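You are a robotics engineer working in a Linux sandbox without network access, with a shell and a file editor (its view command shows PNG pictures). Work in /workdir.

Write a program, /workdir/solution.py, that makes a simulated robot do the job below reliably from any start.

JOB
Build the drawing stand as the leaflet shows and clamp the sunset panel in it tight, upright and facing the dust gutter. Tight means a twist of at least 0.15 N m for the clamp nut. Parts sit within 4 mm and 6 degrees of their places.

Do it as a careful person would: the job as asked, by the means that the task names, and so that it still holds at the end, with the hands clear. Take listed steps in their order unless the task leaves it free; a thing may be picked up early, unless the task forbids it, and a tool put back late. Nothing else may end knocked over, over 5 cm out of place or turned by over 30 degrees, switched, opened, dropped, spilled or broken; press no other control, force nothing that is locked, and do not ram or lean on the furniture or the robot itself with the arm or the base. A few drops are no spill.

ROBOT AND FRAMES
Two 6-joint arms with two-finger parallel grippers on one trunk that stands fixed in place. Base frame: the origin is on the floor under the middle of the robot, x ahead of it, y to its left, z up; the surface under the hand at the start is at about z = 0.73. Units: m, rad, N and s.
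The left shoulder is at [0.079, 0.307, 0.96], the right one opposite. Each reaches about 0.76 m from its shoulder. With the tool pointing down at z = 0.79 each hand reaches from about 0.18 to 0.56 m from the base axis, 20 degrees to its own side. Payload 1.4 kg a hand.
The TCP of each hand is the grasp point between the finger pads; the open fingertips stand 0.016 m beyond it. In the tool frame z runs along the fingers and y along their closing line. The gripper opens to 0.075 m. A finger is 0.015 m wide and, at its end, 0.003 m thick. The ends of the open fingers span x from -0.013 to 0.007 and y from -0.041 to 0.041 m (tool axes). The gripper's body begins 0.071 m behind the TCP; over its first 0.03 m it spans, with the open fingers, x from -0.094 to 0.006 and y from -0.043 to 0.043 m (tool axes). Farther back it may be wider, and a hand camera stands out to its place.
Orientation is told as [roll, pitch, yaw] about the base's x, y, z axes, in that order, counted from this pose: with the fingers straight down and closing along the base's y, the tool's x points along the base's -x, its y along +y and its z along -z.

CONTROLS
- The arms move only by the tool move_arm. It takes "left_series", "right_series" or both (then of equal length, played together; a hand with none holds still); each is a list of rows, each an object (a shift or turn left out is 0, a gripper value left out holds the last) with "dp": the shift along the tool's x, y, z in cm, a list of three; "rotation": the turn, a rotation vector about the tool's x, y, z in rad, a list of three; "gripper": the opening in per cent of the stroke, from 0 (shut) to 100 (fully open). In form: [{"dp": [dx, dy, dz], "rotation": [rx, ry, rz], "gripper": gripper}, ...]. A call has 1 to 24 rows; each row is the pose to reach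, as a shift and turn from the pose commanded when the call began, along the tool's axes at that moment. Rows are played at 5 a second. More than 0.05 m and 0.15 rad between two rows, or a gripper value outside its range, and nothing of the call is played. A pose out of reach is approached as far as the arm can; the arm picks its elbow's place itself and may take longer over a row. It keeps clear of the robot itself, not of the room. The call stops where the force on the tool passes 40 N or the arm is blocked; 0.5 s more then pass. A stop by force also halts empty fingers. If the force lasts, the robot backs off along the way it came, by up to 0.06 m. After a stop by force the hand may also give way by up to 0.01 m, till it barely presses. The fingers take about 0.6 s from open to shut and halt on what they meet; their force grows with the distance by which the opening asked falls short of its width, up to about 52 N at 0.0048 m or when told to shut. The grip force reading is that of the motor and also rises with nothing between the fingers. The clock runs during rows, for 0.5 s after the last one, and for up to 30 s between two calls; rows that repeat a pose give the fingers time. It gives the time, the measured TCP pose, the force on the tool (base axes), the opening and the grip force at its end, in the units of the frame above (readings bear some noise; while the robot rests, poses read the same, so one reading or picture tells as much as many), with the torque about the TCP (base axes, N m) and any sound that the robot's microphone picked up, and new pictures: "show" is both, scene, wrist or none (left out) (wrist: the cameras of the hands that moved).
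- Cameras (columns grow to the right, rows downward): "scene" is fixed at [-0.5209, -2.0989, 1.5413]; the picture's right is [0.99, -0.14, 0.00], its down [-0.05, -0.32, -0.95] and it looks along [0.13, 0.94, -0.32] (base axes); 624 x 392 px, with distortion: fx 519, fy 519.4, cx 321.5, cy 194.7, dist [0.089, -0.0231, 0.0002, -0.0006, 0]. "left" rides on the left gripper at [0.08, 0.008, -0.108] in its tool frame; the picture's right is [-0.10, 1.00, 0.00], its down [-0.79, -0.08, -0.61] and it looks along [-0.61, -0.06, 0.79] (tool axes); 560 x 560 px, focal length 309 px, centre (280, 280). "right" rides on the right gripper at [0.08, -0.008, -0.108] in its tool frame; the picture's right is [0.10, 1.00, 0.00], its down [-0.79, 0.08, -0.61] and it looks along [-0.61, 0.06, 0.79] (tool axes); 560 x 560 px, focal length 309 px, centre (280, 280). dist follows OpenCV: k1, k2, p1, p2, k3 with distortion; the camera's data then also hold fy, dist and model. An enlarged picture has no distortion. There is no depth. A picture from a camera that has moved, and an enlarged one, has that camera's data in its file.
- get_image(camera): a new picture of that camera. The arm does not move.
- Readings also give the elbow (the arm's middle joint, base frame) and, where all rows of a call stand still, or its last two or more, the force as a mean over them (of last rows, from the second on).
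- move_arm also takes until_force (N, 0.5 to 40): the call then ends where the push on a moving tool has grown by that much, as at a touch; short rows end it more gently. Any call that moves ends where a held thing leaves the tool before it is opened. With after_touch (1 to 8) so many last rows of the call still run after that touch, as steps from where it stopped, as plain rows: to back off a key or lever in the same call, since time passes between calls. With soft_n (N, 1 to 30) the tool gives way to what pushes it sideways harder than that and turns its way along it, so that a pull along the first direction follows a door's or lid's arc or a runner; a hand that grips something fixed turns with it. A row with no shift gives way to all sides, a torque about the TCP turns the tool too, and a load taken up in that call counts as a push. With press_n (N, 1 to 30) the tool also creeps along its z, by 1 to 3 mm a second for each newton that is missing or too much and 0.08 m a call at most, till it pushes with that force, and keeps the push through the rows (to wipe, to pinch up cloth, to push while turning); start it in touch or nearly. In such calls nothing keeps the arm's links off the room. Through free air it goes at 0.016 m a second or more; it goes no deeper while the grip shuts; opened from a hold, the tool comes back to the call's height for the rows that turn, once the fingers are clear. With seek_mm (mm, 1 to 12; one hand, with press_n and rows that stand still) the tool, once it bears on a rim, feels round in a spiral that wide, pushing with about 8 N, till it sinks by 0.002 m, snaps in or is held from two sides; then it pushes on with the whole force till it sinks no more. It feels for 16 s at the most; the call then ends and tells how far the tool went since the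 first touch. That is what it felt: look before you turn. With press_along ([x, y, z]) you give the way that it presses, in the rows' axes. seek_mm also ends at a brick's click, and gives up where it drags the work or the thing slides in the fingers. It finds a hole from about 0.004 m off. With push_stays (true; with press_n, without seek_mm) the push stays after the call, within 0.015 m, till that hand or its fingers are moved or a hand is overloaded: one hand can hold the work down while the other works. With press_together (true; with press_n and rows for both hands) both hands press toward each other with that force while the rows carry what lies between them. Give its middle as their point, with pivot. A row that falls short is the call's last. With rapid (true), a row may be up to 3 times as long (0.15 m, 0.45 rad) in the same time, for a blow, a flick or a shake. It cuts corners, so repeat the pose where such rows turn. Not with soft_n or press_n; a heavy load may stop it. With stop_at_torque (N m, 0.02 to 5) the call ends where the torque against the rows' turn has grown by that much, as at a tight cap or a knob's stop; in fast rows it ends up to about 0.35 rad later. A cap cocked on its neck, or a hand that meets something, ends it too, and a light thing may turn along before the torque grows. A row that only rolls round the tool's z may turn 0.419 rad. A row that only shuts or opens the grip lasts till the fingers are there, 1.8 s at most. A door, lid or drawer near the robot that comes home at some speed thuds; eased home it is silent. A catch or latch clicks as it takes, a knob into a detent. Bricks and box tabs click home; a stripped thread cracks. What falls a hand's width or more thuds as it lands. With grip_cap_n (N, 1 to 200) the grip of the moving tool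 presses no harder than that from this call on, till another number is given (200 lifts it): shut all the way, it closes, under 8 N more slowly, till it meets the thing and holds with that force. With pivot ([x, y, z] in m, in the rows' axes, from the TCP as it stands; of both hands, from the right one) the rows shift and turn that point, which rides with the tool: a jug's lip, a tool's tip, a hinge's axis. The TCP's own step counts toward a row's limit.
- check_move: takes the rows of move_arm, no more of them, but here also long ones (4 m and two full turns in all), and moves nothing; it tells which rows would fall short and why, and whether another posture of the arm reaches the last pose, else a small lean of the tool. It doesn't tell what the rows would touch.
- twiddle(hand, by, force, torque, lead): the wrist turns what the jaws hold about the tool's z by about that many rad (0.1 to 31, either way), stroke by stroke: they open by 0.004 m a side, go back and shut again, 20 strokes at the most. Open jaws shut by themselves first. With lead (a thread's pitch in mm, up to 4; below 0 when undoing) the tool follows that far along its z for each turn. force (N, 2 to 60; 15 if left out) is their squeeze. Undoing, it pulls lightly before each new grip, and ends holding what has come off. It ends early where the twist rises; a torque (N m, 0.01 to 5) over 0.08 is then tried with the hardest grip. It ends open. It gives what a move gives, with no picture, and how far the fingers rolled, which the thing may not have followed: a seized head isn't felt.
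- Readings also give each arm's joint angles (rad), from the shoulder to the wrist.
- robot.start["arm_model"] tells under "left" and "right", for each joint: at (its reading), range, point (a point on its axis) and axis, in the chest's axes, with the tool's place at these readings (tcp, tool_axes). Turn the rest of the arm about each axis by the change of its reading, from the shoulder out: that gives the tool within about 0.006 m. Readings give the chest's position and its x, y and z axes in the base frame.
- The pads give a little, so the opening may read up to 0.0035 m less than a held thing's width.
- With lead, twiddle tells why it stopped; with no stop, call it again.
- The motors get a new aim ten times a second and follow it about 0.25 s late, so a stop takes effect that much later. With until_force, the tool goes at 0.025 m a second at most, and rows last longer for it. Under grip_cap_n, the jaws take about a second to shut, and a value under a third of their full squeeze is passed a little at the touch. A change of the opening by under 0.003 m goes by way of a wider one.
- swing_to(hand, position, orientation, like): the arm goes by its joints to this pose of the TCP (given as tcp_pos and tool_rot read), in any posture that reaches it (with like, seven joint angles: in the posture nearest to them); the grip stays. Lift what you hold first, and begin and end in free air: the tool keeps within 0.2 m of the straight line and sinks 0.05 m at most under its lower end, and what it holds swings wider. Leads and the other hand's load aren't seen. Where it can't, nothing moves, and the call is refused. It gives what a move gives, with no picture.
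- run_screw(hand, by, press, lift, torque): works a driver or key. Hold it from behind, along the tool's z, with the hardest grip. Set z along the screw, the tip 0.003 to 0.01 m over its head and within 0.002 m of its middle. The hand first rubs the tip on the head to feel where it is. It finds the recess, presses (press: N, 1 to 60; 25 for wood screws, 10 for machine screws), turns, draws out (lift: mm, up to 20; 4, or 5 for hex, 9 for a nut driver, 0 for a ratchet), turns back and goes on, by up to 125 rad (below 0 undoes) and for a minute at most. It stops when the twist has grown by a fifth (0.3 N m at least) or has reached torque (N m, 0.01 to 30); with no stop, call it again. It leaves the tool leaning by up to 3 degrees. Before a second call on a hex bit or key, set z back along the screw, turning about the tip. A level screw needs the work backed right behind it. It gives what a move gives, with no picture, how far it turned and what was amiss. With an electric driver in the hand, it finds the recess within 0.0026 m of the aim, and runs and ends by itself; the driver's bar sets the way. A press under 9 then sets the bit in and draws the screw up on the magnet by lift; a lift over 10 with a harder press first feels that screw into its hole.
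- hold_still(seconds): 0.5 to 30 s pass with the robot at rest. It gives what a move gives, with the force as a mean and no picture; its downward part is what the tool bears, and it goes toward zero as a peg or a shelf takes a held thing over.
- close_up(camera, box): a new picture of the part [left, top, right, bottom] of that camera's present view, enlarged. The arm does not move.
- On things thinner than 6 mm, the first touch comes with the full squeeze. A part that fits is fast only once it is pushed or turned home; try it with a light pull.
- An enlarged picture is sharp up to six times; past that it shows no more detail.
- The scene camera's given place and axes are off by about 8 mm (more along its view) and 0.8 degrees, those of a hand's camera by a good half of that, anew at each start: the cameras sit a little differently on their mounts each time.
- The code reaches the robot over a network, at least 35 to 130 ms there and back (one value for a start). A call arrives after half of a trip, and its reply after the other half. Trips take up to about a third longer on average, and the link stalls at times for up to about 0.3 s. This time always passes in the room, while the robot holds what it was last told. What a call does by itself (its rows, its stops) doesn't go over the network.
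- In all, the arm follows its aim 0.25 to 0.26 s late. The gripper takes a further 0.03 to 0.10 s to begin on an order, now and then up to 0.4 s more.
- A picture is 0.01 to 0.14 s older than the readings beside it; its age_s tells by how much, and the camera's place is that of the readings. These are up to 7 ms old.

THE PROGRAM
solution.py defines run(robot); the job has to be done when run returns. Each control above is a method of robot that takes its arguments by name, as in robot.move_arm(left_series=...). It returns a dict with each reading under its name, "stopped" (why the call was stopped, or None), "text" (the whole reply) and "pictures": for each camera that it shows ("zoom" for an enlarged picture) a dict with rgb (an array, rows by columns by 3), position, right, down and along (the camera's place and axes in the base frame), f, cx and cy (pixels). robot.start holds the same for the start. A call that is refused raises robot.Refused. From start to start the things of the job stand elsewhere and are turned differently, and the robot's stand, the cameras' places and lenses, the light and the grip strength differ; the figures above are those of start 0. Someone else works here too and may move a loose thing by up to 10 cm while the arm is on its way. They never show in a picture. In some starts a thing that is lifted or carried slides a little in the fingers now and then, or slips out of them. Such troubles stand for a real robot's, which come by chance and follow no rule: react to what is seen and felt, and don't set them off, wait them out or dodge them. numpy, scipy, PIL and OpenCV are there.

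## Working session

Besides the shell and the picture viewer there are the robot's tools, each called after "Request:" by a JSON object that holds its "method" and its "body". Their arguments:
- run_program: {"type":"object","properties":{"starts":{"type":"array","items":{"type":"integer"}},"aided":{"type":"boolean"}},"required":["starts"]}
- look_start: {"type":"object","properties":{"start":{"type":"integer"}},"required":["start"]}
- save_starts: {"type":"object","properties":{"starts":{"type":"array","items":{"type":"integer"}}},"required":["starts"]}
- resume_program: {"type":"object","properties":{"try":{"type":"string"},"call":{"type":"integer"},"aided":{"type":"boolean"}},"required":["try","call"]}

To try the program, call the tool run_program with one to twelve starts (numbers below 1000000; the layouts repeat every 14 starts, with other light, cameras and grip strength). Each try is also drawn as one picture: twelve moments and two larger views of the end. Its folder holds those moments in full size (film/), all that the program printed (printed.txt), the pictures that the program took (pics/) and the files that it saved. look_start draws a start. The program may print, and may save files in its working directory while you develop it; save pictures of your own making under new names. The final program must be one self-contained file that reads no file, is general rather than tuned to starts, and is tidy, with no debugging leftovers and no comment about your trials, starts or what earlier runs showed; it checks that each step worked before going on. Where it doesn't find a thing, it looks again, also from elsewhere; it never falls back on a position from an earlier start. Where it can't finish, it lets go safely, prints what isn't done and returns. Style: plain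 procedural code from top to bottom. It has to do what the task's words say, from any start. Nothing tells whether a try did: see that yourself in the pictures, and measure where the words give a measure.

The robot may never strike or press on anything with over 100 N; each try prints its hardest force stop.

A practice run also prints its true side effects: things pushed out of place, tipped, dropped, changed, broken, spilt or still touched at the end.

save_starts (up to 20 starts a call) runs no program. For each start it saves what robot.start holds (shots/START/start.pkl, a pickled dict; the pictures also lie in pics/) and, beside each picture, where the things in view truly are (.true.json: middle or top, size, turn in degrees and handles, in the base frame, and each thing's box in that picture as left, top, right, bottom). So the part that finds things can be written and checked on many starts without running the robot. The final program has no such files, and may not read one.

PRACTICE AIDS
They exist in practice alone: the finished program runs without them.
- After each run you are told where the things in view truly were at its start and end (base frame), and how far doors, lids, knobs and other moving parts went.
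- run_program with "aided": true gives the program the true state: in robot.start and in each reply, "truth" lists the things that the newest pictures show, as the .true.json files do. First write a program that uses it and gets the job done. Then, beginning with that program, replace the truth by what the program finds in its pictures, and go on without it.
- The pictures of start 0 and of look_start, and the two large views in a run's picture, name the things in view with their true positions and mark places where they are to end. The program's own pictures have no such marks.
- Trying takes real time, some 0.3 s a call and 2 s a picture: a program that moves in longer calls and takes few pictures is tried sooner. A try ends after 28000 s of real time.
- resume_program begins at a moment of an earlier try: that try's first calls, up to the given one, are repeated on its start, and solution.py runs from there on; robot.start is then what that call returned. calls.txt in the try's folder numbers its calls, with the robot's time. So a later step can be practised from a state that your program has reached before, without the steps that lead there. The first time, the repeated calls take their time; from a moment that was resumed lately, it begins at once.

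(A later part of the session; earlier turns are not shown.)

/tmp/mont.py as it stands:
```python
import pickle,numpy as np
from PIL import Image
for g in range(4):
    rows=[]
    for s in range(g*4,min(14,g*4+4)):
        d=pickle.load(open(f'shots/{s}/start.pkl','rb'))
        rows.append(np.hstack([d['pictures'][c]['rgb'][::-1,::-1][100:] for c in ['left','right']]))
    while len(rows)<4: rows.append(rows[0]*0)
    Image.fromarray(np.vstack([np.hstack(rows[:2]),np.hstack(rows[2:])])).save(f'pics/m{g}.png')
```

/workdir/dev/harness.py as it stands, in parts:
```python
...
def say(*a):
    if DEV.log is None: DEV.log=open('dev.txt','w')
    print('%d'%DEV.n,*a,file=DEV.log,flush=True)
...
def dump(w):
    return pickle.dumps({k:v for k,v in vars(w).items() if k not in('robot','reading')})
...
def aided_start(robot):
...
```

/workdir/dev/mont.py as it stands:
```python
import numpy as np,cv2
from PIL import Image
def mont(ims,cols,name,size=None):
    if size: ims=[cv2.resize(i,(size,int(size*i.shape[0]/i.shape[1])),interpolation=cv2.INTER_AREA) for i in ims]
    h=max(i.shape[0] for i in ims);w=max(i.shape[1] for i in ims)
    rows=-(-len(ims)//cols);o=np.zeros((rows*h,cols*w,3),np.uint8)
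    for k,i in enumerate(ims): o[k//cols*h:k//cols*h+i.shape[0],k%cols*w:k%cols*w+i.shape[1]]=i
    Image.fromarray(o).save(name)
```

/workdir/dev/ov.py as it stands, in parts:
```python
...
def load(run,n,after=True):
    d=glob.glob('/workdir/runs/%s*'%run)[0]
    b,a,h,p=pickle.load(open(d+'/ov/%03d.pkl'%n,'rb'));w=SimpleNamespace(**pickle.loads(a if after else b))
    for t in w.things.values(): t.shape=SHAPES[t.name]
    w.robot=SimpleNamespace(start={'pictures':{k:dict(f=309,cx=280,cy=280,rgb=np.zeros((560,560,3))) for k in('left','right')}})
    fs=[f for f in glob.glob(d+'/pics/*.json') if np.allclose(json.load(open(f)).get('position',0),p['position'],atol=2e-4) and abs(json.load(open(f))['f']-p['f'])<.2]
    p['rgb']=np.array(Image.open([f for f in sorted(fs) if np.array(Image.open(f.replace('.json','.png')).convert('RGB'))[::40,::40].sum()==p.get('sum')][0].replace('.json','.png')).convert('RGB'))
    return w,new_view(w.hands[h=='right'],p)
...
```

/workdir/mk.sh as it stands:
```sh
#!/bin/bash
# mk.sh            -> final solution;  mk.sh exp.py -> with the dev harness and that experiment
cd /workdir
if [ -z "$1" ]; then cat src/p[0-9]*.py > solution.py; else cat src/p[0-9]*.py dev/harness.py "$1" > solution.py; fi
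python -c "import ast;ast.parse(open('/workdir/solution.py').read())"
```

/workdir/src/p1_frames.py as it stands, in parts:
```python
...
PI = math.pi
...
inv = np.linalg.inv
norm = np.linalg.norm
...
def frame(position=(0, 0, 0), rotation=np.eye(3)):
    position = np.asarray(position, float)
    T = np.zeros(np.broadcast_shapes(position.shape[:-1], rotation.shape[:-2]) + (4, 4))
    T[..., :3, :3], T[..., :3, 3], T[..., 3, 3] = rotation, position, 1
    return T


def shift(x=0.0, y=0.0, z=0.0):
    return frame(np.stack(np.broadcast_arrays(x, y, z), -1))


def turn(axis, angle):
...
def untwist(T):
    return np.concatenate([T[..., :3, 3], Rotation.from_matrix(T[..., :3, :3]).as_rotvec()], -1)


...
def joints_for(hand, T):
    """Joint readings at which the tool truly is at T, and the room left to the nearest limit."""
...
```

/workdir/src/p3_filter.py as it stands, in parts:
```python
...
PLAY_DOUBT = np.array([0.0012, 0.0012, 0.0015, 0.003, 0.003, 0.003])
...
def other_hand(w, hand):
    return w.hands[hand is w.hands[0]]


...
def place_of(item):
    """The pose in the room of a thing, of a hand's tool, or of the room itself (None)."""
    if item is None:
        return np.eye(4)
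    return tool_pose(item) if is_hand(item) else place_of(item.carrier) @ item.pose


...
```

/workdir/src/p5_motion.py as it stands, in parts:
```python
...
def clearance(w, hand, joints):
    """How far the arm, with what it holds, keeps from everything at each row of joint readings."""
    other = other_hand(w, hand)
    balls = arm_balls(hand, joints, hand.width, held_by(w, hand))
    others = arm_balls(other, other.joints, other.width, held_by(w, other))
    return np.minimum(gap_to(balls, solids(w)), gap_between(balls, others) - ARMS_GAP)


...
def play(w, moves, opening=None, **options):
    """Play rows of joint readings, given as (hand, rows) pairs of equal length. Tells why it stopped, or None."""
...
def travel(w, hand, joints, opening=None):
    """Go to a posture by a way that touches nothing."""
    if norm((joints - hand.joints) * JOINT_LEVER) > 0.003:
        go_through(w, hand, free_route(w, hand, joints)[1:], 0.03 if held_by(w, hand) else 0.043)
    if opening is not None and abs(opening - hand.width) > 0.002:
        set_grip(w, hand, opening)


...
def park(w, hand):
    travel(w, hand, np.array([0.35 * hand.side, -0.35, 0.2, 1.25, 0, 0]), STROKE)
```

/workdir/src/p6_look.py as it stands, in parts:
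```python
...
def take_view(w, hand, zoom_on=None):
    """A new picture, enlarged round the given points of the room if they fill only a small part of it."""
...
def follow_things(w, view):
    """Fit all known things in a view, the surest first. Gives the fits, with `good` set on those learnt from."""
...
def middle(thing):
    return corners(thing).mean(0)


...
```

```bash
cd /workdir && cat runs/016_start0/dev.txt | cut -c1-220
```

```text
56  mv r24 p[361.1 -34.2 990.3] F[2.5 1.6 0.6] M[-0.02, 0.02, 0.0] w25.3 g52   
57  mv r3 p[353.6 -30.4 949.9] F[ 0.4 -0.3  1. ] M[-0.06, 0.07, 0.02] w25.3 g52   
58  mv l22 p[398.8  67.6 851.3] F[-1.8  0.   0.2] M[0.04, -0.01, 0.01] w75.0 g0   
58 see True
59 LOOK r f309 board 0.96/0/25 panel 0.88/1/153 rail 0.62/24/122 post2 0.62/4/80 post1 0.88/3/64 !block 0.50/1/62 gutter 0.71/5/66 !clamp 0.42/2/84
60 LOOK l f420 base 0.86/1/271 !post1 0.22/4/110 board 0.69/0/29 post2 0.88/3/40
60 miss [ 1.4 -7.2 43.8  1.4 -6.7 44.   1.7 -7.2 44.1  1.7 -6.7 44.2] off [-0.9  5.6 44.  14.8  6.5 16. ]
61  mv r11 p[357.6 -29.6 924.4] F[-0.1 -2.5  0.7] M[-0.12, 0.06, 0.03] w25.2 g52   
62  mv r8 p[358.  -28.3 926.4] F[-0.4 -2.2 -1.2] M[0.02, -0.04, -0.02] w25.2 g52   
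63  mv r8 p[356.7 -30.3 926.5] F[-1.1 -1.9 -1.8] M[0.0, -0.01, -0.01] w25.2 g52   
64  mv r8 p[355.8 -29.6 924.9] F[ 0.6 -0.2 -0.5] M[-0.04, 0.02, 0.02] w25.2 g52   
65  mv r8 p[355.8 -30.1 925.2] F[ 0.6  1.6 -0.2] M[-0.02, 0.03, 0.01] w25.2 g52   
66  mv r8 p[356.3 -30.  926.8] F[-0.7 -0.8  0.2] M[0.04, -0.01, -0.03] w25.2 g52   
67  mv r8 p[357.2 -29.4 926.1] F[-0.8 -0.6 -2.5] M[-0.01, 0.0, 0.03] w25.2 g52   
68  mv r8 p[356.8 -30.5 926. ] F[ 0.7  0.1 -2. ] M[0.0, -0.01, -0.02] w25.2 g51   
69 LOOK r f309 post1 0.92/2/64 !board 0.51/0/37 panel 0.88/1/152 rail 0.65/11/106 post2 0.73/4/79 ledge 0.74/2/39 !block 0.54/1/61 !gutter 0.47/4/64 !clamp 0.49/4/86
70 LOOK l f450 post1 0.71/24/116 base 0.85/15/251 board 0.72/0/29
70 miss [-0.5 -5.6 21.7 -0.5 -5.7 21.7 -0.6 -5.6 22.1 -0.6 -5.7 22. ] off [ 0.5  3.7 21.8 20.1 -0.4 -4.4]
71  mv r8 p[359.4 -31.  925.5] F[-0.9 -0.2 -1.1] M[0.01, 0.01, 0.01] w25.2 g52   
72  mv r8 p[358.1 -30.9 926.2] F[ 0.4 -0.2  0.5] M[-0.01, 0.02, 0.05] w25.2 g52   
73  mv r8 p[358.5 -32.2 924.3] F[ 0.8  1.6 -0.6] M[0.0, -0.01, 0.0] w25.2 g52   
74  mv r8 p[358.7 -30.7 925.3] F[-0.4  1.8 -1.2] M[-0.01, 0.02, -0.05] w25.2 g52   
75  mv r8 p[358.4 -31.2 925. ] F[-0.7 -0.4 -0.8] M[0.04, 0.01, 0.0] w25.2 g52   
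76 LOOK r f309 post1 0.90/1/63 board 0.59/1/34 panel 0.93/0/153 rail 0.69/5/105 post2 0.62/1/79 ledge 0.78/4/37 !block 0.52/1/61 gutter 0.71/4/66 clamp 0.62/2/88
77 LOOK l f451 post1 0.71/1/119 base 0.87/1/252 board 0.83/0/29
77 miss [ 0.4 -1.5 21.2  0.4 -1.5 21.3  0.4 -1.5 21.3  0.4 -1.5 21.3] off [-0.3  1.3 21.3  2.4  1.  -0.3]
78  mv r8 p[358.1 -31.  919.5] F[-0.8 -0.5  0.1] M[-0.03, 0.0, -0.03] w25.2 g51   
79 LOOK r f309 post1 0.92/1/63 !board 0.53/2/36 panel 0.93/2/122 rail 0.72/1/105 post2 0.74/1/77 ledge 0.86/1/43 block 0.56/1/61 gutter 0.75/0/68 clamp 0.77/2/91
80 LOOK l f459 post1 0.76/1/113 base 0.84/3/250 board 0.76/0/29
80 miss [ 0.  -0.3 15.7  0.  -0.3 15.6 -0.  -0.3 15.6 -0.  -0.3 15.6] off [-0.2  0.7 15.6 -4.4 -2.1 -0.6]
81  mv r8 p[358.3 -30.9 903.7] F[-1.6 -0.5  4.9] M[-0.11, 0.3, -0.03] w25.2 g52   
82 LOOK r f309 post1 0.87/0/63 board 0.55/3/49 panel 0.91/4/122 rail 0.70/5/105 post2 0.86/3/76 ledge 0.93/1/56 block 0.61/1/62 gutter 0.61/1/80 clamp 0.71/2/107
83 LOOK l f482 post1 0.75/2/102 base 0.82/7/238 board 0.76/0/29
83 miss [-0.2  0.2  0.8 -0.2  0.2  0.7 -0.2  0.2  0.7 -0.2  0.2  0.6] off [ 0.1  0.3  0.7 -5.1 -0.8 -0.5]
84  mv r1 p[358.8 -31.4 904.2] F[0.3 0.1 0.6] M[-0.01, -0.01, -0.01] w38.2 g0   
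85  mv r6 p[340.4 -30.  940.2] F[ 1.5  0.4 -0.6] M[0.0, 0.0, 0.01] w38.2 g0   
86 LOOK r f309 board 0.61/0/33 panel 0.81/2/153 rail 0.83/3/109 post2 0.87/2/83 !ledge 0.98/40/52 block 0.85/0/61 !gutter 0.55/3/64 clamp 0.85/6/66 post1 0.86/1/84
87 LOOK l f482 base 0.84/0/238 post1 0.68/4/117 board 0.72/0/29
87 RESULT post 1 [  0.3  -0.2   0.6  -1.9   0.3 -13.8]
87 CHECKPOINT post 1 real 80s
88  mv l22 p[ 279.6  379.2 1070. ] F[ 0.7 -1.5 -0.9] M[0.05, -0.04, 0.01] w75.0 g0   
89  mv r22 p[ 524.  -355.7  807.8] F[-2.6  1.   1. ] M[-0.09, 0.0, 0.03] w38.2 g0   
90  mv r1 p[ 523.9 -356.2  807.9] F[ 0.1 -0.2 -0.6] M[-0.02, 0.02, -0.01] w75.0 g0   
91 LOOK r f309 board 0.94/1/36 rail 0.77/12/119 block 0.68/11/53 post2 0.85/1/72
92  mv r5 p[ 521.5 -346.8  778.3] F[ 0.9 -0.7  0.8] M[-0.02, 0.0, 0.02] w50.0 g0   
93 LOOK r f309 board 0.91/1/33 rail 0.80/2/102 block 0.68/2/50 post2 0.72/0/68
94  mv r11 p[ 524.2 -340.2  759.1] F[ 1.5 -0.5  0.4] M[-0.01, -0.01, 0.0] w50.0 g0   
95  mv r1 p[ 524.  -340.1  759.1] F[-2.3  1.5  0.5] M[-0.01, -0.05, -0.03] w25.2 g52   
96  mv r6 p[ 522.8 -352.3  801.4] F[-0.4 -0.1 -1.6] M[0.03, 0.01, -0.04] w25.2 g52   
97 LOOK r f309 board 0.92/13/37 rail 0.94/5/129 block 0.81/5/53 post2 0.91/4/58
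97 in hand [ -2.3  -0.    0.6  -2.4 -64.5 -10. ] [    0.      9.5   -69.5 -1583.5  1583.5   914.2] 0.244496953309082
97 CHECKPOINT tookpost 2 real 108s
97 Traceback (most recent call last):
  File "solution.py", line 1333, in run
    try: experiment(robot)
         ~~~~~~~~~~^^^^^^^
  File "solution.py", line 1359, in experiment
    insert(w,t,.045*(n=='ledge'));checkpoint(w,n)
    ~~~~~~^^^^^^^^^^^^^^^^^^^^^^^
  File "solution.py", line 1337, in insert
    travel(w,hand,postures_for(hand,shift(x=-front)@above_seat(w,t,e+.02)))
                  ~~~~~~~~~~~~^^^^^^^^^^^^^^^^^^^^^^^^^^^^^^^^^^^^^^^^^^^^
  File "solution.py", line 797, in postures_for
    raise Failed(f"a pose is out of the {hand.name} arm's reach")
<run_path>.Failed: a pose is out of the right arm's reach
```

```bash
cd /workdir/dev && OMP_NUM_THREADS=1 python ov.py 016 59 60 70 87 -s 800
```

```text
(no output)
```

View /workdir/tmp/a.png

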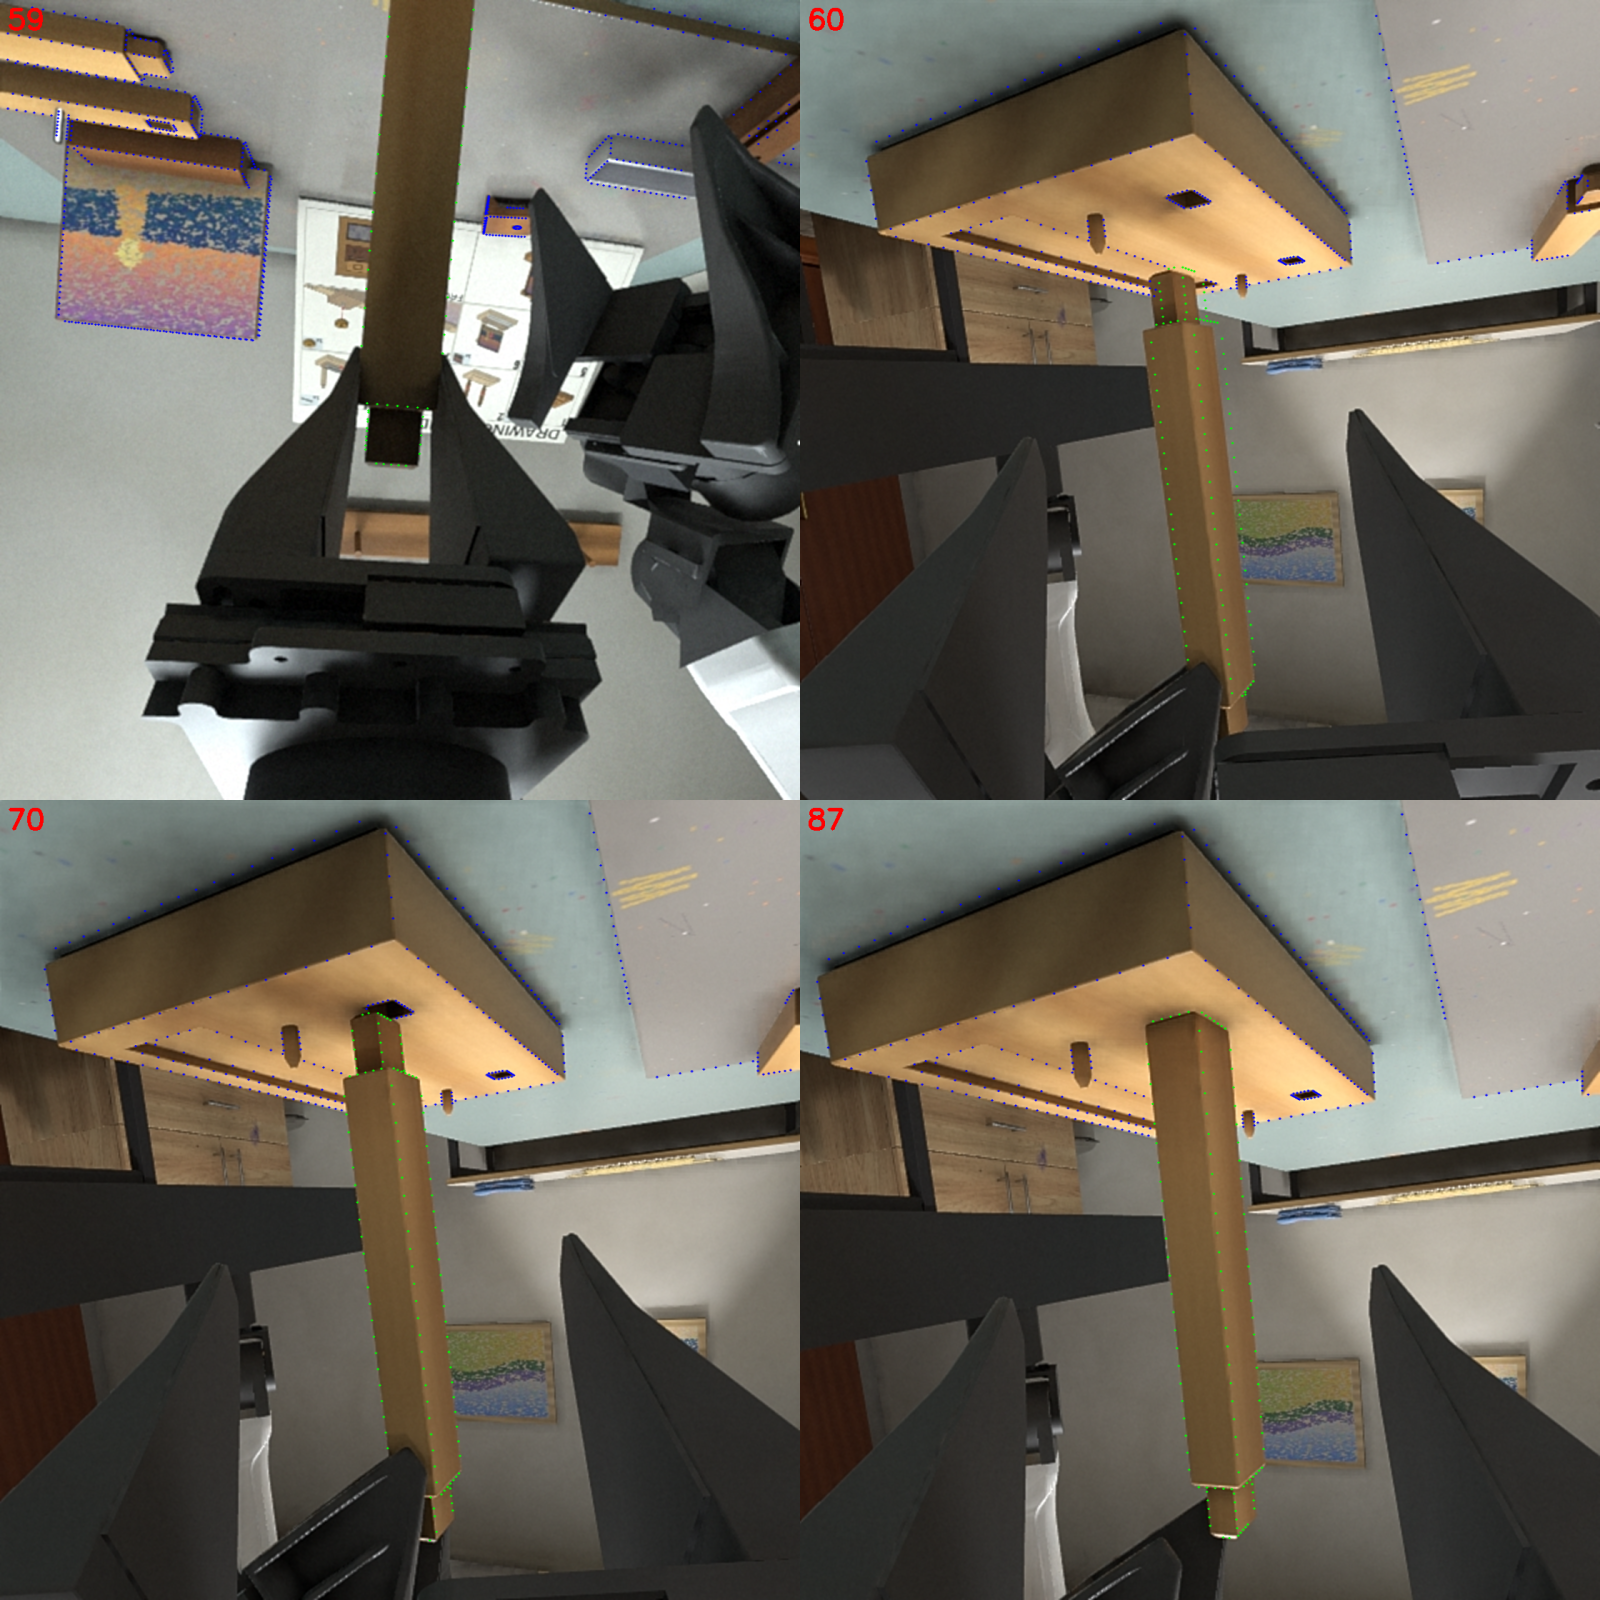

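```bash
cd /workdir/dev && cat > st.py <<'E'
from common import *
np.set_printoptions(precision=1,suppress=True,linewidth=220)
def states(run,ns=None):
    d=glob.glob('/workdir/runs/%s*'%run)[0]
    for f in sorted(glob.glob(d+'/ov/*.pkl')):
        b,a,h,p=pickle.load(open(f,'rb'));w=SimpleNamespace(**pickle.loads(a));sd=np.sqrt(w.cov.diagonal())*1e3
        k=w.hands[h=='right']
        print(f[-7:-4],h[0],untwist(inv(k.shoulder)@k.root)*1e3,k.zero*1e3,k.play*1e3,untwist(inv(k.given_mount)@k.mount)*1e3,place_of(w.things['base'])[:3,3]*1e3)
    for k in w.hands: print(sd[k.at:k.at+24])
for r in sys.argv[1:]: states(r)
E
python st.py 012_start0 016 | grep -v ' l '; python st.py 012_start0 016 | grep ' l '
```

```text
016 r [ -0.8   1.4   0.    0.1 -18.4  -0.1] [-2.   0.8  0.1 -2.5  6.3  6.5] [-0.  0.  0. -0.  0.  0.] [-0.   0.2 -6.  -2.1  1.6 -2.1] [410.5  19.5 737.2]
018 r [ -2.7  -0.3   0.5  -0.9 -13.6   0. ] [ 1.1  4.3 -4.4 -5.3 -0.6 10.4] [-0.1  0.2  0.2  0.8 -2.6 -0.8] [-0.3  0.3 -6.  -1.2  3.5 -2.7] [410.7  19.6 737.2]
020 r [ -2.8  -0.9   0.2  -2.1 -14.6  -0. ] [ 0.1  4.6 -5.1 -5.3  1.  10.8] [-0.9  0.1  0.   1.  -1.6  0. ] [-0.4  0.4 -6.  -0.6  3.8 -3. ] [410.8  19.7 737.4]
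022 r [ -2.5  -0.8   1.2  -1.2 -14.4   0. ] [ 0.4  4.6 -2.8 -7.2  0.8 11.6] [-0.4 -0.3 -0.6 -1.   0.8  1.6] [-0.4  0.4 -6.  -0.6  3.9 -3.1] [410.6  19.7 737.5]
024 r [ -2.6  -1.8   1.6  -2.4 -12.1   0.1] [  2.9   3.5  -2.6 -10.1  -0.6  14.2] [-0.5  0.  -0.5 -3.2 -2.4  1.9] [-0.3  0.3 -6.  -1.   3.4 -2.9] [410.7  19.7 737.4]
026 r [ -2.4  -1.2   1.8  -1.  -12.3   0.1] [  2.5   3.4  -0.8 -10.   -1.8  12.4] [ 0.1  0.5  0.9  0.3 -2.3 -2. ] [-0.3  0.3 -6.  -1.   3.1 -2.7] [410.7  19.8 737.5]
034 r [ -2.5  -0.9   1.1  -1.8 -11.1   0. ] [ 1.3  3.4 -5.2 -6.4 -0.5 11.6] [-0.1  0.6  0.1 -0.1  1.7  3.6] [-0.2  0.3 -6.  -1.   2.7 -2.6] [410.8  20.2 737.7]
044 r [-2.5 -0.   2.  -1.7 -9.9 -0. ] [-0.1  3.3 -3.8 -6.8 -0.6 11.4] [0.2 0.5 1.2 2.7 0.3 0.1] [-0.3  0.3 -6.  -1.   3.  -2.7] [ 326.9 -100.7  730.9]
049 r [ -2.1   0.3   2.   -2.9 -10.1  -0.1] [-1.9  1.7 -3.  -5.5  1.  10.6] [-1.5  0.5 -0.   0.1 -0.8  1. ] [-0.4  0.4 -6.  -0.9  3.5 -2.8] [ 326.8 -100.9  731.2]
051 r [-2.3  0.5  2.  -0.9 -9.5 -0. ] [-1.3  2.6 -3.5 -5.8 -1.2 10.8] [ 2.3  0.1 -0.   0.4  0.3  1.2] [-0.4  0.4 -6.  -0.7  3.7 -2.8] [ 326.8 -100.9  731.1]
055 r [-2.2  0.5  2.1 -1.6 -9.3 -0.1] [-2.2  2.4 -3.6 -5.6 -0.4 10.4] [-1.5  1.4  0.7 -0.3 -1.   1. ] [-0.4  0.4 -6.  -0.7  3.9 -2.9] [ 326.8 -101.   731.2]
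[1.4 1.6 0.9 1.9 2.6 2.  3.5 2.7 3.1 2.5 1.8 2.1 1.2 1.2 1.5 3.  3.  3.  0.2 0.1 0.1 0.8 1.3 0.8]
[1.1 1.6 0.8 1.9 2.8 2.  3.5 3.1 2.7 2.4 1.7 2.3 0.8 0.8 1.3 1.5 1.6 1.5 0.2 0.1 0.1 0.8 1.2 0.8]
059 r [-2.7  0.7  2.2  0.  -9.6 -0.1] [-2.6  4.8 -5.  -5.3 -1.8 10.7] [ 0.8 -0.1  0.3  1.2 -1.5  4.7] [-0.4  0.4 -6.1 -0.6  3.9 -2.9] [ 326.8 -100.9  731.2]
069 r [-2.8  0.6  2.3  0.4 -9.2 -0.1] [-2.3  5.2 -5.5 -5.6 -2.2 11.1] [ 2.1 -0.5  0.   0.5  0.5  5.4] [-0.4  0.4 -6.1 -0.6  3.9 -2.9] [ 326.8 -100.9  731.2]
076 r [-3.1  0.5  2.8  0.7 -8.  -0.1] [-1.7  5.3 -5.5 -6.2 -3.1 11.6] [ 4.1 -2.3  0.2  4.5  1.   4.5] [-0.4  0.4 -6.1 -0.5  4.  -2.9] [ 326.8 -101.   731.3]
079 r [-3.1  0.6  3.1  0.9 -7.8 -0. ] [-1.6  5.6 -5.1 -6.7 -3.5 11.8] [ 4.6 -2.7  0.3  4.2 -0.9  5.7] [-0.4  0.4 -6.1 -0.5  4.1 -2.9] [ 326.8 -100.9  731.4]
082 r [-3.   0.7  3.5  0.7 -7.1 -0.1] [-1.8  5.4 -4.8 -7.  -3.6 11.7] [ 3.5 -2.6 -0.4  3.6 -1.3  5.1] [-0.4  0.4 -6.1 -0.4  4.1 -2.9] [ 326.7 -100.9  731.5]
086 r [-2.9  0.7  3.7  0.5 -6.1 -0.1] [-2.1  4.2 -4.1 -7.6 -3.4 11.4] [ 1.5 -1.2 -0.4  2.3  1.6  3.4] [-0.4  0.4 -6.1 -0.3  4.1 -2.9] [ 326.7 -101.   731.5]
091 r [-2.  -0.1  3.6 -2.7 -4.4 -0. ] [ 0.5  0.6 -5.  -5.2 -1.8 13.2] [ 0.5 -1.9 -1.9  1.  -0.8  2.5] [-0.2  0.4 -6.1 -1.   2.3 -2.5] [ 326.9 -100.9  731.5]
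093 r [-2.  -0.2  3.6 -3.2 -4.1 -0. ] [ 0.5  0.6 -5.5 -4.9 -1.6 13.3] [-0.5 -1.4 -1.6  1.  -1.7  2.7] [-0.1  0.4 -6.1 -1.   2.1 -2.4] [ 326.9 -100.9  731.5]
097 r [-1.8 -0.4  3.7 -2.6 -4.8  0. ] [ 1.2  1.6 -5.5 -4.8 -1.6 13.4] [ 2.1  0.2 -0.8 -0.5 -0.2  0.8] [-0.   0.4 -6.1 -1.   1.6 -2.3] [ 327.  -100.8  731.5]
[1.4 1.5 0.8 1.8 2.4 2.  3.3 2.6 2.7 2.1 1.6 1.8 1.2 1.2 1.5 3.  3.  3.  0.2 0.1 0.1 0.7 1.3 0.8]
[1.  1.5 0.7 1.3 1.9 2.  3.3 2.  2.1 2.  1.3 1.8 0.8 0.9 1.3 1.4 1.8 1.6 0.2 0.1 0.1 0.7 1.1 0.8]
004 l [ -3.9  -3.8   0.2   0.7 -20.2  -0.1] [ -4.8   0.1  -2.2 -19.8  -0.4  16.7] [-0.   0.  -0.  -0.1 -0.   0.1] [-2.2 -0.9  0.6 -2.1  3.2  3.2] [411.8  19.  737.1]
006 l [ -9.8   0.7   0.3   5.3 -18.8   0.2] [  3.8   9.2  -4.9 -34.8  -2.6  22.4] [ 0.6  0.1 -0.   0.1  3.4  0.1] [-2.  -0.8  0.6 -0.5  2.   3.6] [411.5  19.4 736.5]
008 l [ -9.7   1.   -1.2   6.2 -20.8   0.2] [  4.4  11.3 -12.3 -27.5  -3.8  22.5] [ 0.8  1.1  0.7 -0.5  1.7 -1. ] [-2.1 -0.9  0.6 -1.6  2.6  3.3] [411.   19.6 737.3]
010 l [ -9.7   0.9   0.3   5.2 -21.    0.1] [  3.7  11.   -6.1 -32.6  -4.3  20.6] [-0.3 -0.3 -0.7 -0.2 -1.7 -1.8] [-2.2 -0.9  0.6 -1.4  3.   3.4] [410.5  19.4 737.3]
012 l [-10.3   0.4   0.3   4.7 -17.7   0.2] [  4.5   9.1  -7.1 -31.8  -2.6  22.7] [-0.1  0.2  0.3  1.5  1.6 -0.3] [-2.2 -0.9  0.6 -1.2  3.4  3.2] [410.5  19.5 737.2]
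014 l [ -9.9   0.7   0.5   2.7 -18.5   0.1] [  3.4  10.3  -5.6 -32.1  -1.5  22.7] [-0.4  0.6  0.8  2.   0.5  2.5] [-2.3 -0.9  0.6 -1.1  3.4  3.3] [410.5  19.5 737.2]
033 l [ -9.2   1.2   1.2   2.6 -16.7   0.1] [  1.4  10.4  -6.5 -31.8  -0.2  22.4] [-1.   0.2  0.1 -0.3  1.6  1.3] [-2.2 -0.9  0.6 -1.   3.3  3.4] [411.1  20.5 737.6]
043 l [ -9.3   1.4   1.7   1.7 -14.    0. ] [ -0.3  12.1 -10.6 -29.7   1.2  21.9] [-2.   0.7  0.3  0.7 -1.6 -2.7] [-2.3 -0.9  0.6 -1.3  3.7  3.2] [ 327.  -100.8  730.9]
060 l [ -9.1   1.6   2.2   2.1 -12.9   0. ] [ -0.6  12.3 -11.5 -29.    1.3  21.6] [-0.1  0.2  0.3 -0.1  1.6  1.1] [-2.3 -0.9  0.6 -1.4  3.6  3.3] [ 326.8 -100.9  731.3]
070 l [ -8.9   1.7   2.1   2.1 -12.8   0. ] [ -1.   12.8 -13.1 -27.7   1.4  21.4] [-0.3  0.6 -0.1 -0.6  1.7  1.1] [-2.3 -0.9  0.6 -1.6  3.7  3.2] [ 326.8 -101.   731.3]
077 l [ -8.8   1.9   2.2   2.3 -12.7  -0. ] [ -1.4  12.9 -13.1 -27.8   1.4  21.2] [-0.3  0.7 -0.2 -0.6  1.7  1.2] [-2.3 -0.9  0.6 -1.6  3.7  3.2] [ 326.8 -101.   731.3]
080 l [ -8.8   2.1   2.3   2.1 -12.5  -0. ] [ -1.6  13.  -13.2 -28.    1.4  21.2] [-0.3  0.8  0.1 -0.8  1.6  1.8] [-2.3 -0.9  0.6 -1.6  3.7  3.2] [ 326.8 -100.9  731.3]
083 l [ -8.7   2.1   2.5   2.  -12.   -0. ] [ -1.8  12.9 -13.2 -27.8   1.4  21. ] [-0.4  0.9 -0.  -0.9  1.7  1.7] [-2.3 -0.9  0.6 -1.6  3.7  3.2] [ 326.7 -101.   731.5]
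087 l [ -8.7   2.1   2.6   2.1 -11.9  -0. ] [ -1.8  13.  -13.1 -28.1   1.5  20.9] [-0.5  0.8 -0.1 -0.9  1.8  1.5] [-2.3 -0.9  0.6 -1.6  3.6  3.2] [ 326.7 -100.9  731.5]
```

```bash
cd /workdir && cat > dev/e3.py <<'E'
def experiment(robot):
    PLAY_DOUBT[:]=[.003,.003,.003,.006,.006,.006]
    w=aided_start(robot);base=w.things['base'];log=[]
    for hand in w.hands:
        park(w,other_hand(w,hand));spot=middle(base)
        bearing, rise, roll, reach, dip = w.random.uniform([-PI, 0.25, -1.3, 0.2, 0.0], [PI, 1.5, 1.3, 0.38, 0.6], (30000, 5)).T
        cameras = frame(spot) @ turn(Z, bearing) @ turn(X, PI / 2 + rise) @ turn(Z, roll) @ shift(z=-reach)
        joints, room = joints_for(hand, cameras @ turn(X, -dip) @ inv(hand.mount))
        J=joints[room>.1][:3000];J=np.concatenate([j[clearance(w,hand,j)>.035] for j in np.array_split(J,10)])
        pick=[0]
        while len(pick)<45: pick.append(norm(J[:,None]-J[pick],axis=2).min(1).argmax())
        for n,j in enumerate(J[pick]):
            try: travel(w,hand,j)
            except Failed as e: say(e);continue
            todo=[None]+([np.eye(6)[k]*s*.05 for k in range(6) for s in(1,-1)] if n==5 else [])
            for d in todo:
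                if d is None: d=w.random.choice([-.03,.03],6)
                play(w,[(hand,[j+d/2,j+d,j+d,j+d/2,j])])
                v=take_view(w,hand);follow_things(w,v)
                log.append((hand.name,hand.joints.copy(),d,v.picture,dump(w)))
    pickle.dump(log,open('cal.pkl','wb'))
E
./mk.sh dev/e3.py
```

```text
(no output)
```

Request:
{"method": "run_program", "body": {"starts": [0,4,9], "aided": true}}

```text
start 0: the program ran to its end; ended at 655 s after 358 calls; force stops 0; side effects: none; picture: runs/017_start0/film.png
truly, at the start (base frame, m): stand base middle [0.411, 0.019, 0.759], turned -160.0 degrees; stand post middle [0.467, -0.275, 0.748], turned -180.0 degrees; stand post middle [0.523, -0.275, 0.748], turned -180.0 degrees; head rail middle [0.579, -0.275, 0.762], turned -90.0 degrees; grooved ledge middle [0.409, 0.205, 0.749], turned -175.0 degrees; dust gutter middle [0.545, 0.235, 0.749], turned -90.0 degrees; sunset panel middle [0.659, -0.225, 0.829], turned -90.0 degrees; panel clamp middle [0.672, 0.112, 0.75], turned 14.0 degrees; clamp nut middle [0.592, -0.465, 0.737], turned 171.0 degrees; press nut middle [0.485, 0.4, 0.737], turned -90.0 degrees; press nut middle [0.485, 0.47, 0.737], turned -90.0 degrees; rammer middle [0.552, 0.435, 0.756], turned -90.0 degrees; rammer middle [0.552, 0.383, 0.756], turned -90.0 degrees; rammer middle [0.552, 0.487, 0.756], turned -90.0 degrees; rammer holder middle [0.575, 0.435, 0.74], turned -90.0 degrees; rammer middle [0.598, 0.409, 0.756], turned -90.0 degrees
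truly, at the end (base frame, m): stand base middle [0.411, 0.019, 0.759], turned -160.0 degrees; stand post middle [0.467, -0.275, 0.748], turned -180.0 degrees; stand post middle [0.523, -0.275, 0.748], turned -180.0 degrees; head rail middle [0.579, -0.275, 0.762], turned -90.0 degrees; grooved ledge middle [0.409, 0.205, 0.749], turned -175.0 degrees; dust gutter middle [0.545, 0.235, 0.749], turned -90.0 degrees; sunset panel middle [0.659, -0.225, 0.829], turned -90.0 degrees; panel clamp middle [0.672, 0.112, 0.75], turned 14.0 degrees; clamp nut middle [0.592, -0.465, 0.737], turned 171.0 degrees; slotted block middle [0.657, -0.225, 0.753], turned -90.0 degrees; drawing board middle [0.682, -0.025, 0.734], turned -90.0 degrees; press nut middle [0.485, 0.4, 0.737], turned -90.0 degrees; press nut middle [0.485, 0.47, 0.737], turned -90.0 degrees; rammer middle [0.552, 0.383, 0.756], turned -90.0 degrees; rammer middle [0.552, 0.435, 0.756], turned -90.0 degrees; rammer middle [0.552, 0.487, 0.756], turned -90.0 degrees

start 4: the program ran to its end; ended at 609 s after 356 calls; force stops 0; side effects: none; picture: runs/017_start4/film.png
truly, at the start (base frame, m): stand base middle [0.354, 0.014, 0.76], turned -39.0 degrees; stand post middle [0.417, -0.238, 0.748], turned -178.0 degrees; stand post middle [0.473, -0.236, 0.748], turned -178.0 degrees; head rail middle [0.645, -0.397, 0.759], turned -38.0 degrees; grooved ledge middle [0.352, 0.265, 0.75], turned -50.0 degrees; dust gutter middle [0.474, 0.275, 0.749], turned -88.0 degrees; sunset panel middle [0.607, -0.18, 0.829], turned -88.0 degrees; panel clamp middle [0.552, 0.324, 0.75], turned 161.0 degrees; clamp nut middle [0.621, -0.024, 0.746], turned -118.0 degrees; slotted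 block middle [0.605, -0.18, 0.753], turned -88.0 degrees; drawing board middle [0.621, 0.021, 0.734], turned -88.0 degrees; drawing stand leaflet middle [0.75, 0.146, 0.872], turned -88.0 degrees
truly, at the end (base frame, m): stand base middle [0.354, 0.014, 0.76], turned -39.0 degrees; stand post middle [0.417, -0.238, 0.748], turned -178.0 degrees; stand post middle [0.473, -0.236, 0.748], turned -178.0 degrees; head rail middle [0.645, -0.397, 0.759], turned -38.0 degrees; grooved ledge middle [0.352, 0.265, 0.75], turned -50.0 degrees; dust gutter middle [0.474, 0.275, 0.749], turned -88.0 degrees; sunset panel middle [0.607, -0.18, 0.829], turned -88.0 degrees; panel clamp middle [0.552, 0.324, 0.75], turned 161.0 degrees; clamp nut middle [0.621, -0.024, 0.746], turned -118.0 degrees; slotted block middle [0.605, -0.18, 0.753], turned -88.0 degrees; drawing board middle [0.621, 0.021, 0.734], turned -88.0 degrees; press nut middle [0.435, 0.5, 0.737], turned -90.0 degrees; rammer middle [0.502, 0.483, 0.756], turned -90.0 degrees; drawing stand leaflet middle [0.75, 0.146, 0.872], turned -88.0 degrees; rammer middle [0.502, 0.535, 0.756], turned -90.0 degrees; press nut middle [0.435, 0.57, 0.737], turned -90.0 degrees

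start 9: the program ran to its end; ended at 642 s after 358 calls; force stops 0; side effects: none; picture: runs/017_start9/film.png
truly, at the start (base frame, m): stand base middle [0.418, 0.059, 0.76], turned -176.0 degrees; stand post middle [0.462, -0.186, 0.748], turned 180.0 degrees; stand post middle [0.518, -0.187, 0.748], turned 180.0 degrees; head rail middle [0.629, -0.323, 0.761], turned 36.0 degrees; grooved ledge middle [0.417, 0.252, 0.749], turned 53.0 degrees; dust gutter middle [0.556, 0.278, 0.749], turned 107.0 degrees; sunset panel middle [0.654, -0.137, 0.829], turned -90.0 degrees; panel clamp middle [0.463, 0.398, 0.75], turned 138.0 degrees; clamp nut middle [0.499, -0.304, 0.746], turned 127.0 degrees; drawing board middle [0.677, 0.063, 0.734], turned -90.0 degrees
truly, at the end (base frame, m): stand base middle [0.418, 0.059, 0.76], turned -176.0 degrees; stand post middle [0.462, -0.186, 0.748], turned 180.0 degrees; stand post middle [0.518, -0.187, 0.748], turned 180.0 degrees; head rail middle [0.629, -0.323, 0.761], turned 36.0 degrees; grooved ledge middle [0.417, 0.252, 0.749], turned 53.0 degrees; dust gutter middle [0.556, 0.278, 0.749], turned 107.0 degrees; sunset panel middle [0.654, -0.137, 0.829], turned -90.0 degrees; panel clamp middle [0.463, 0.398, 0.75], turned 138.0 degrees; slotted block middle [0.652, -0.137, 0.753], turned -90.0 degrees; drawing board middle [0.677, 0.063, 0.734], turned -90.0 degrees; press nut middle [0.485, 0.5, 0.737], turned -90.0 degrees; rammer middle [0.552, 0.483, 0.756], turned -90.0 degrees; press nut middle [0.485, 0.57, 0.737], turned -90.0 degrees; rammer middle [0.552, 0.535, 0.756], turned -90.0 degrees
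```

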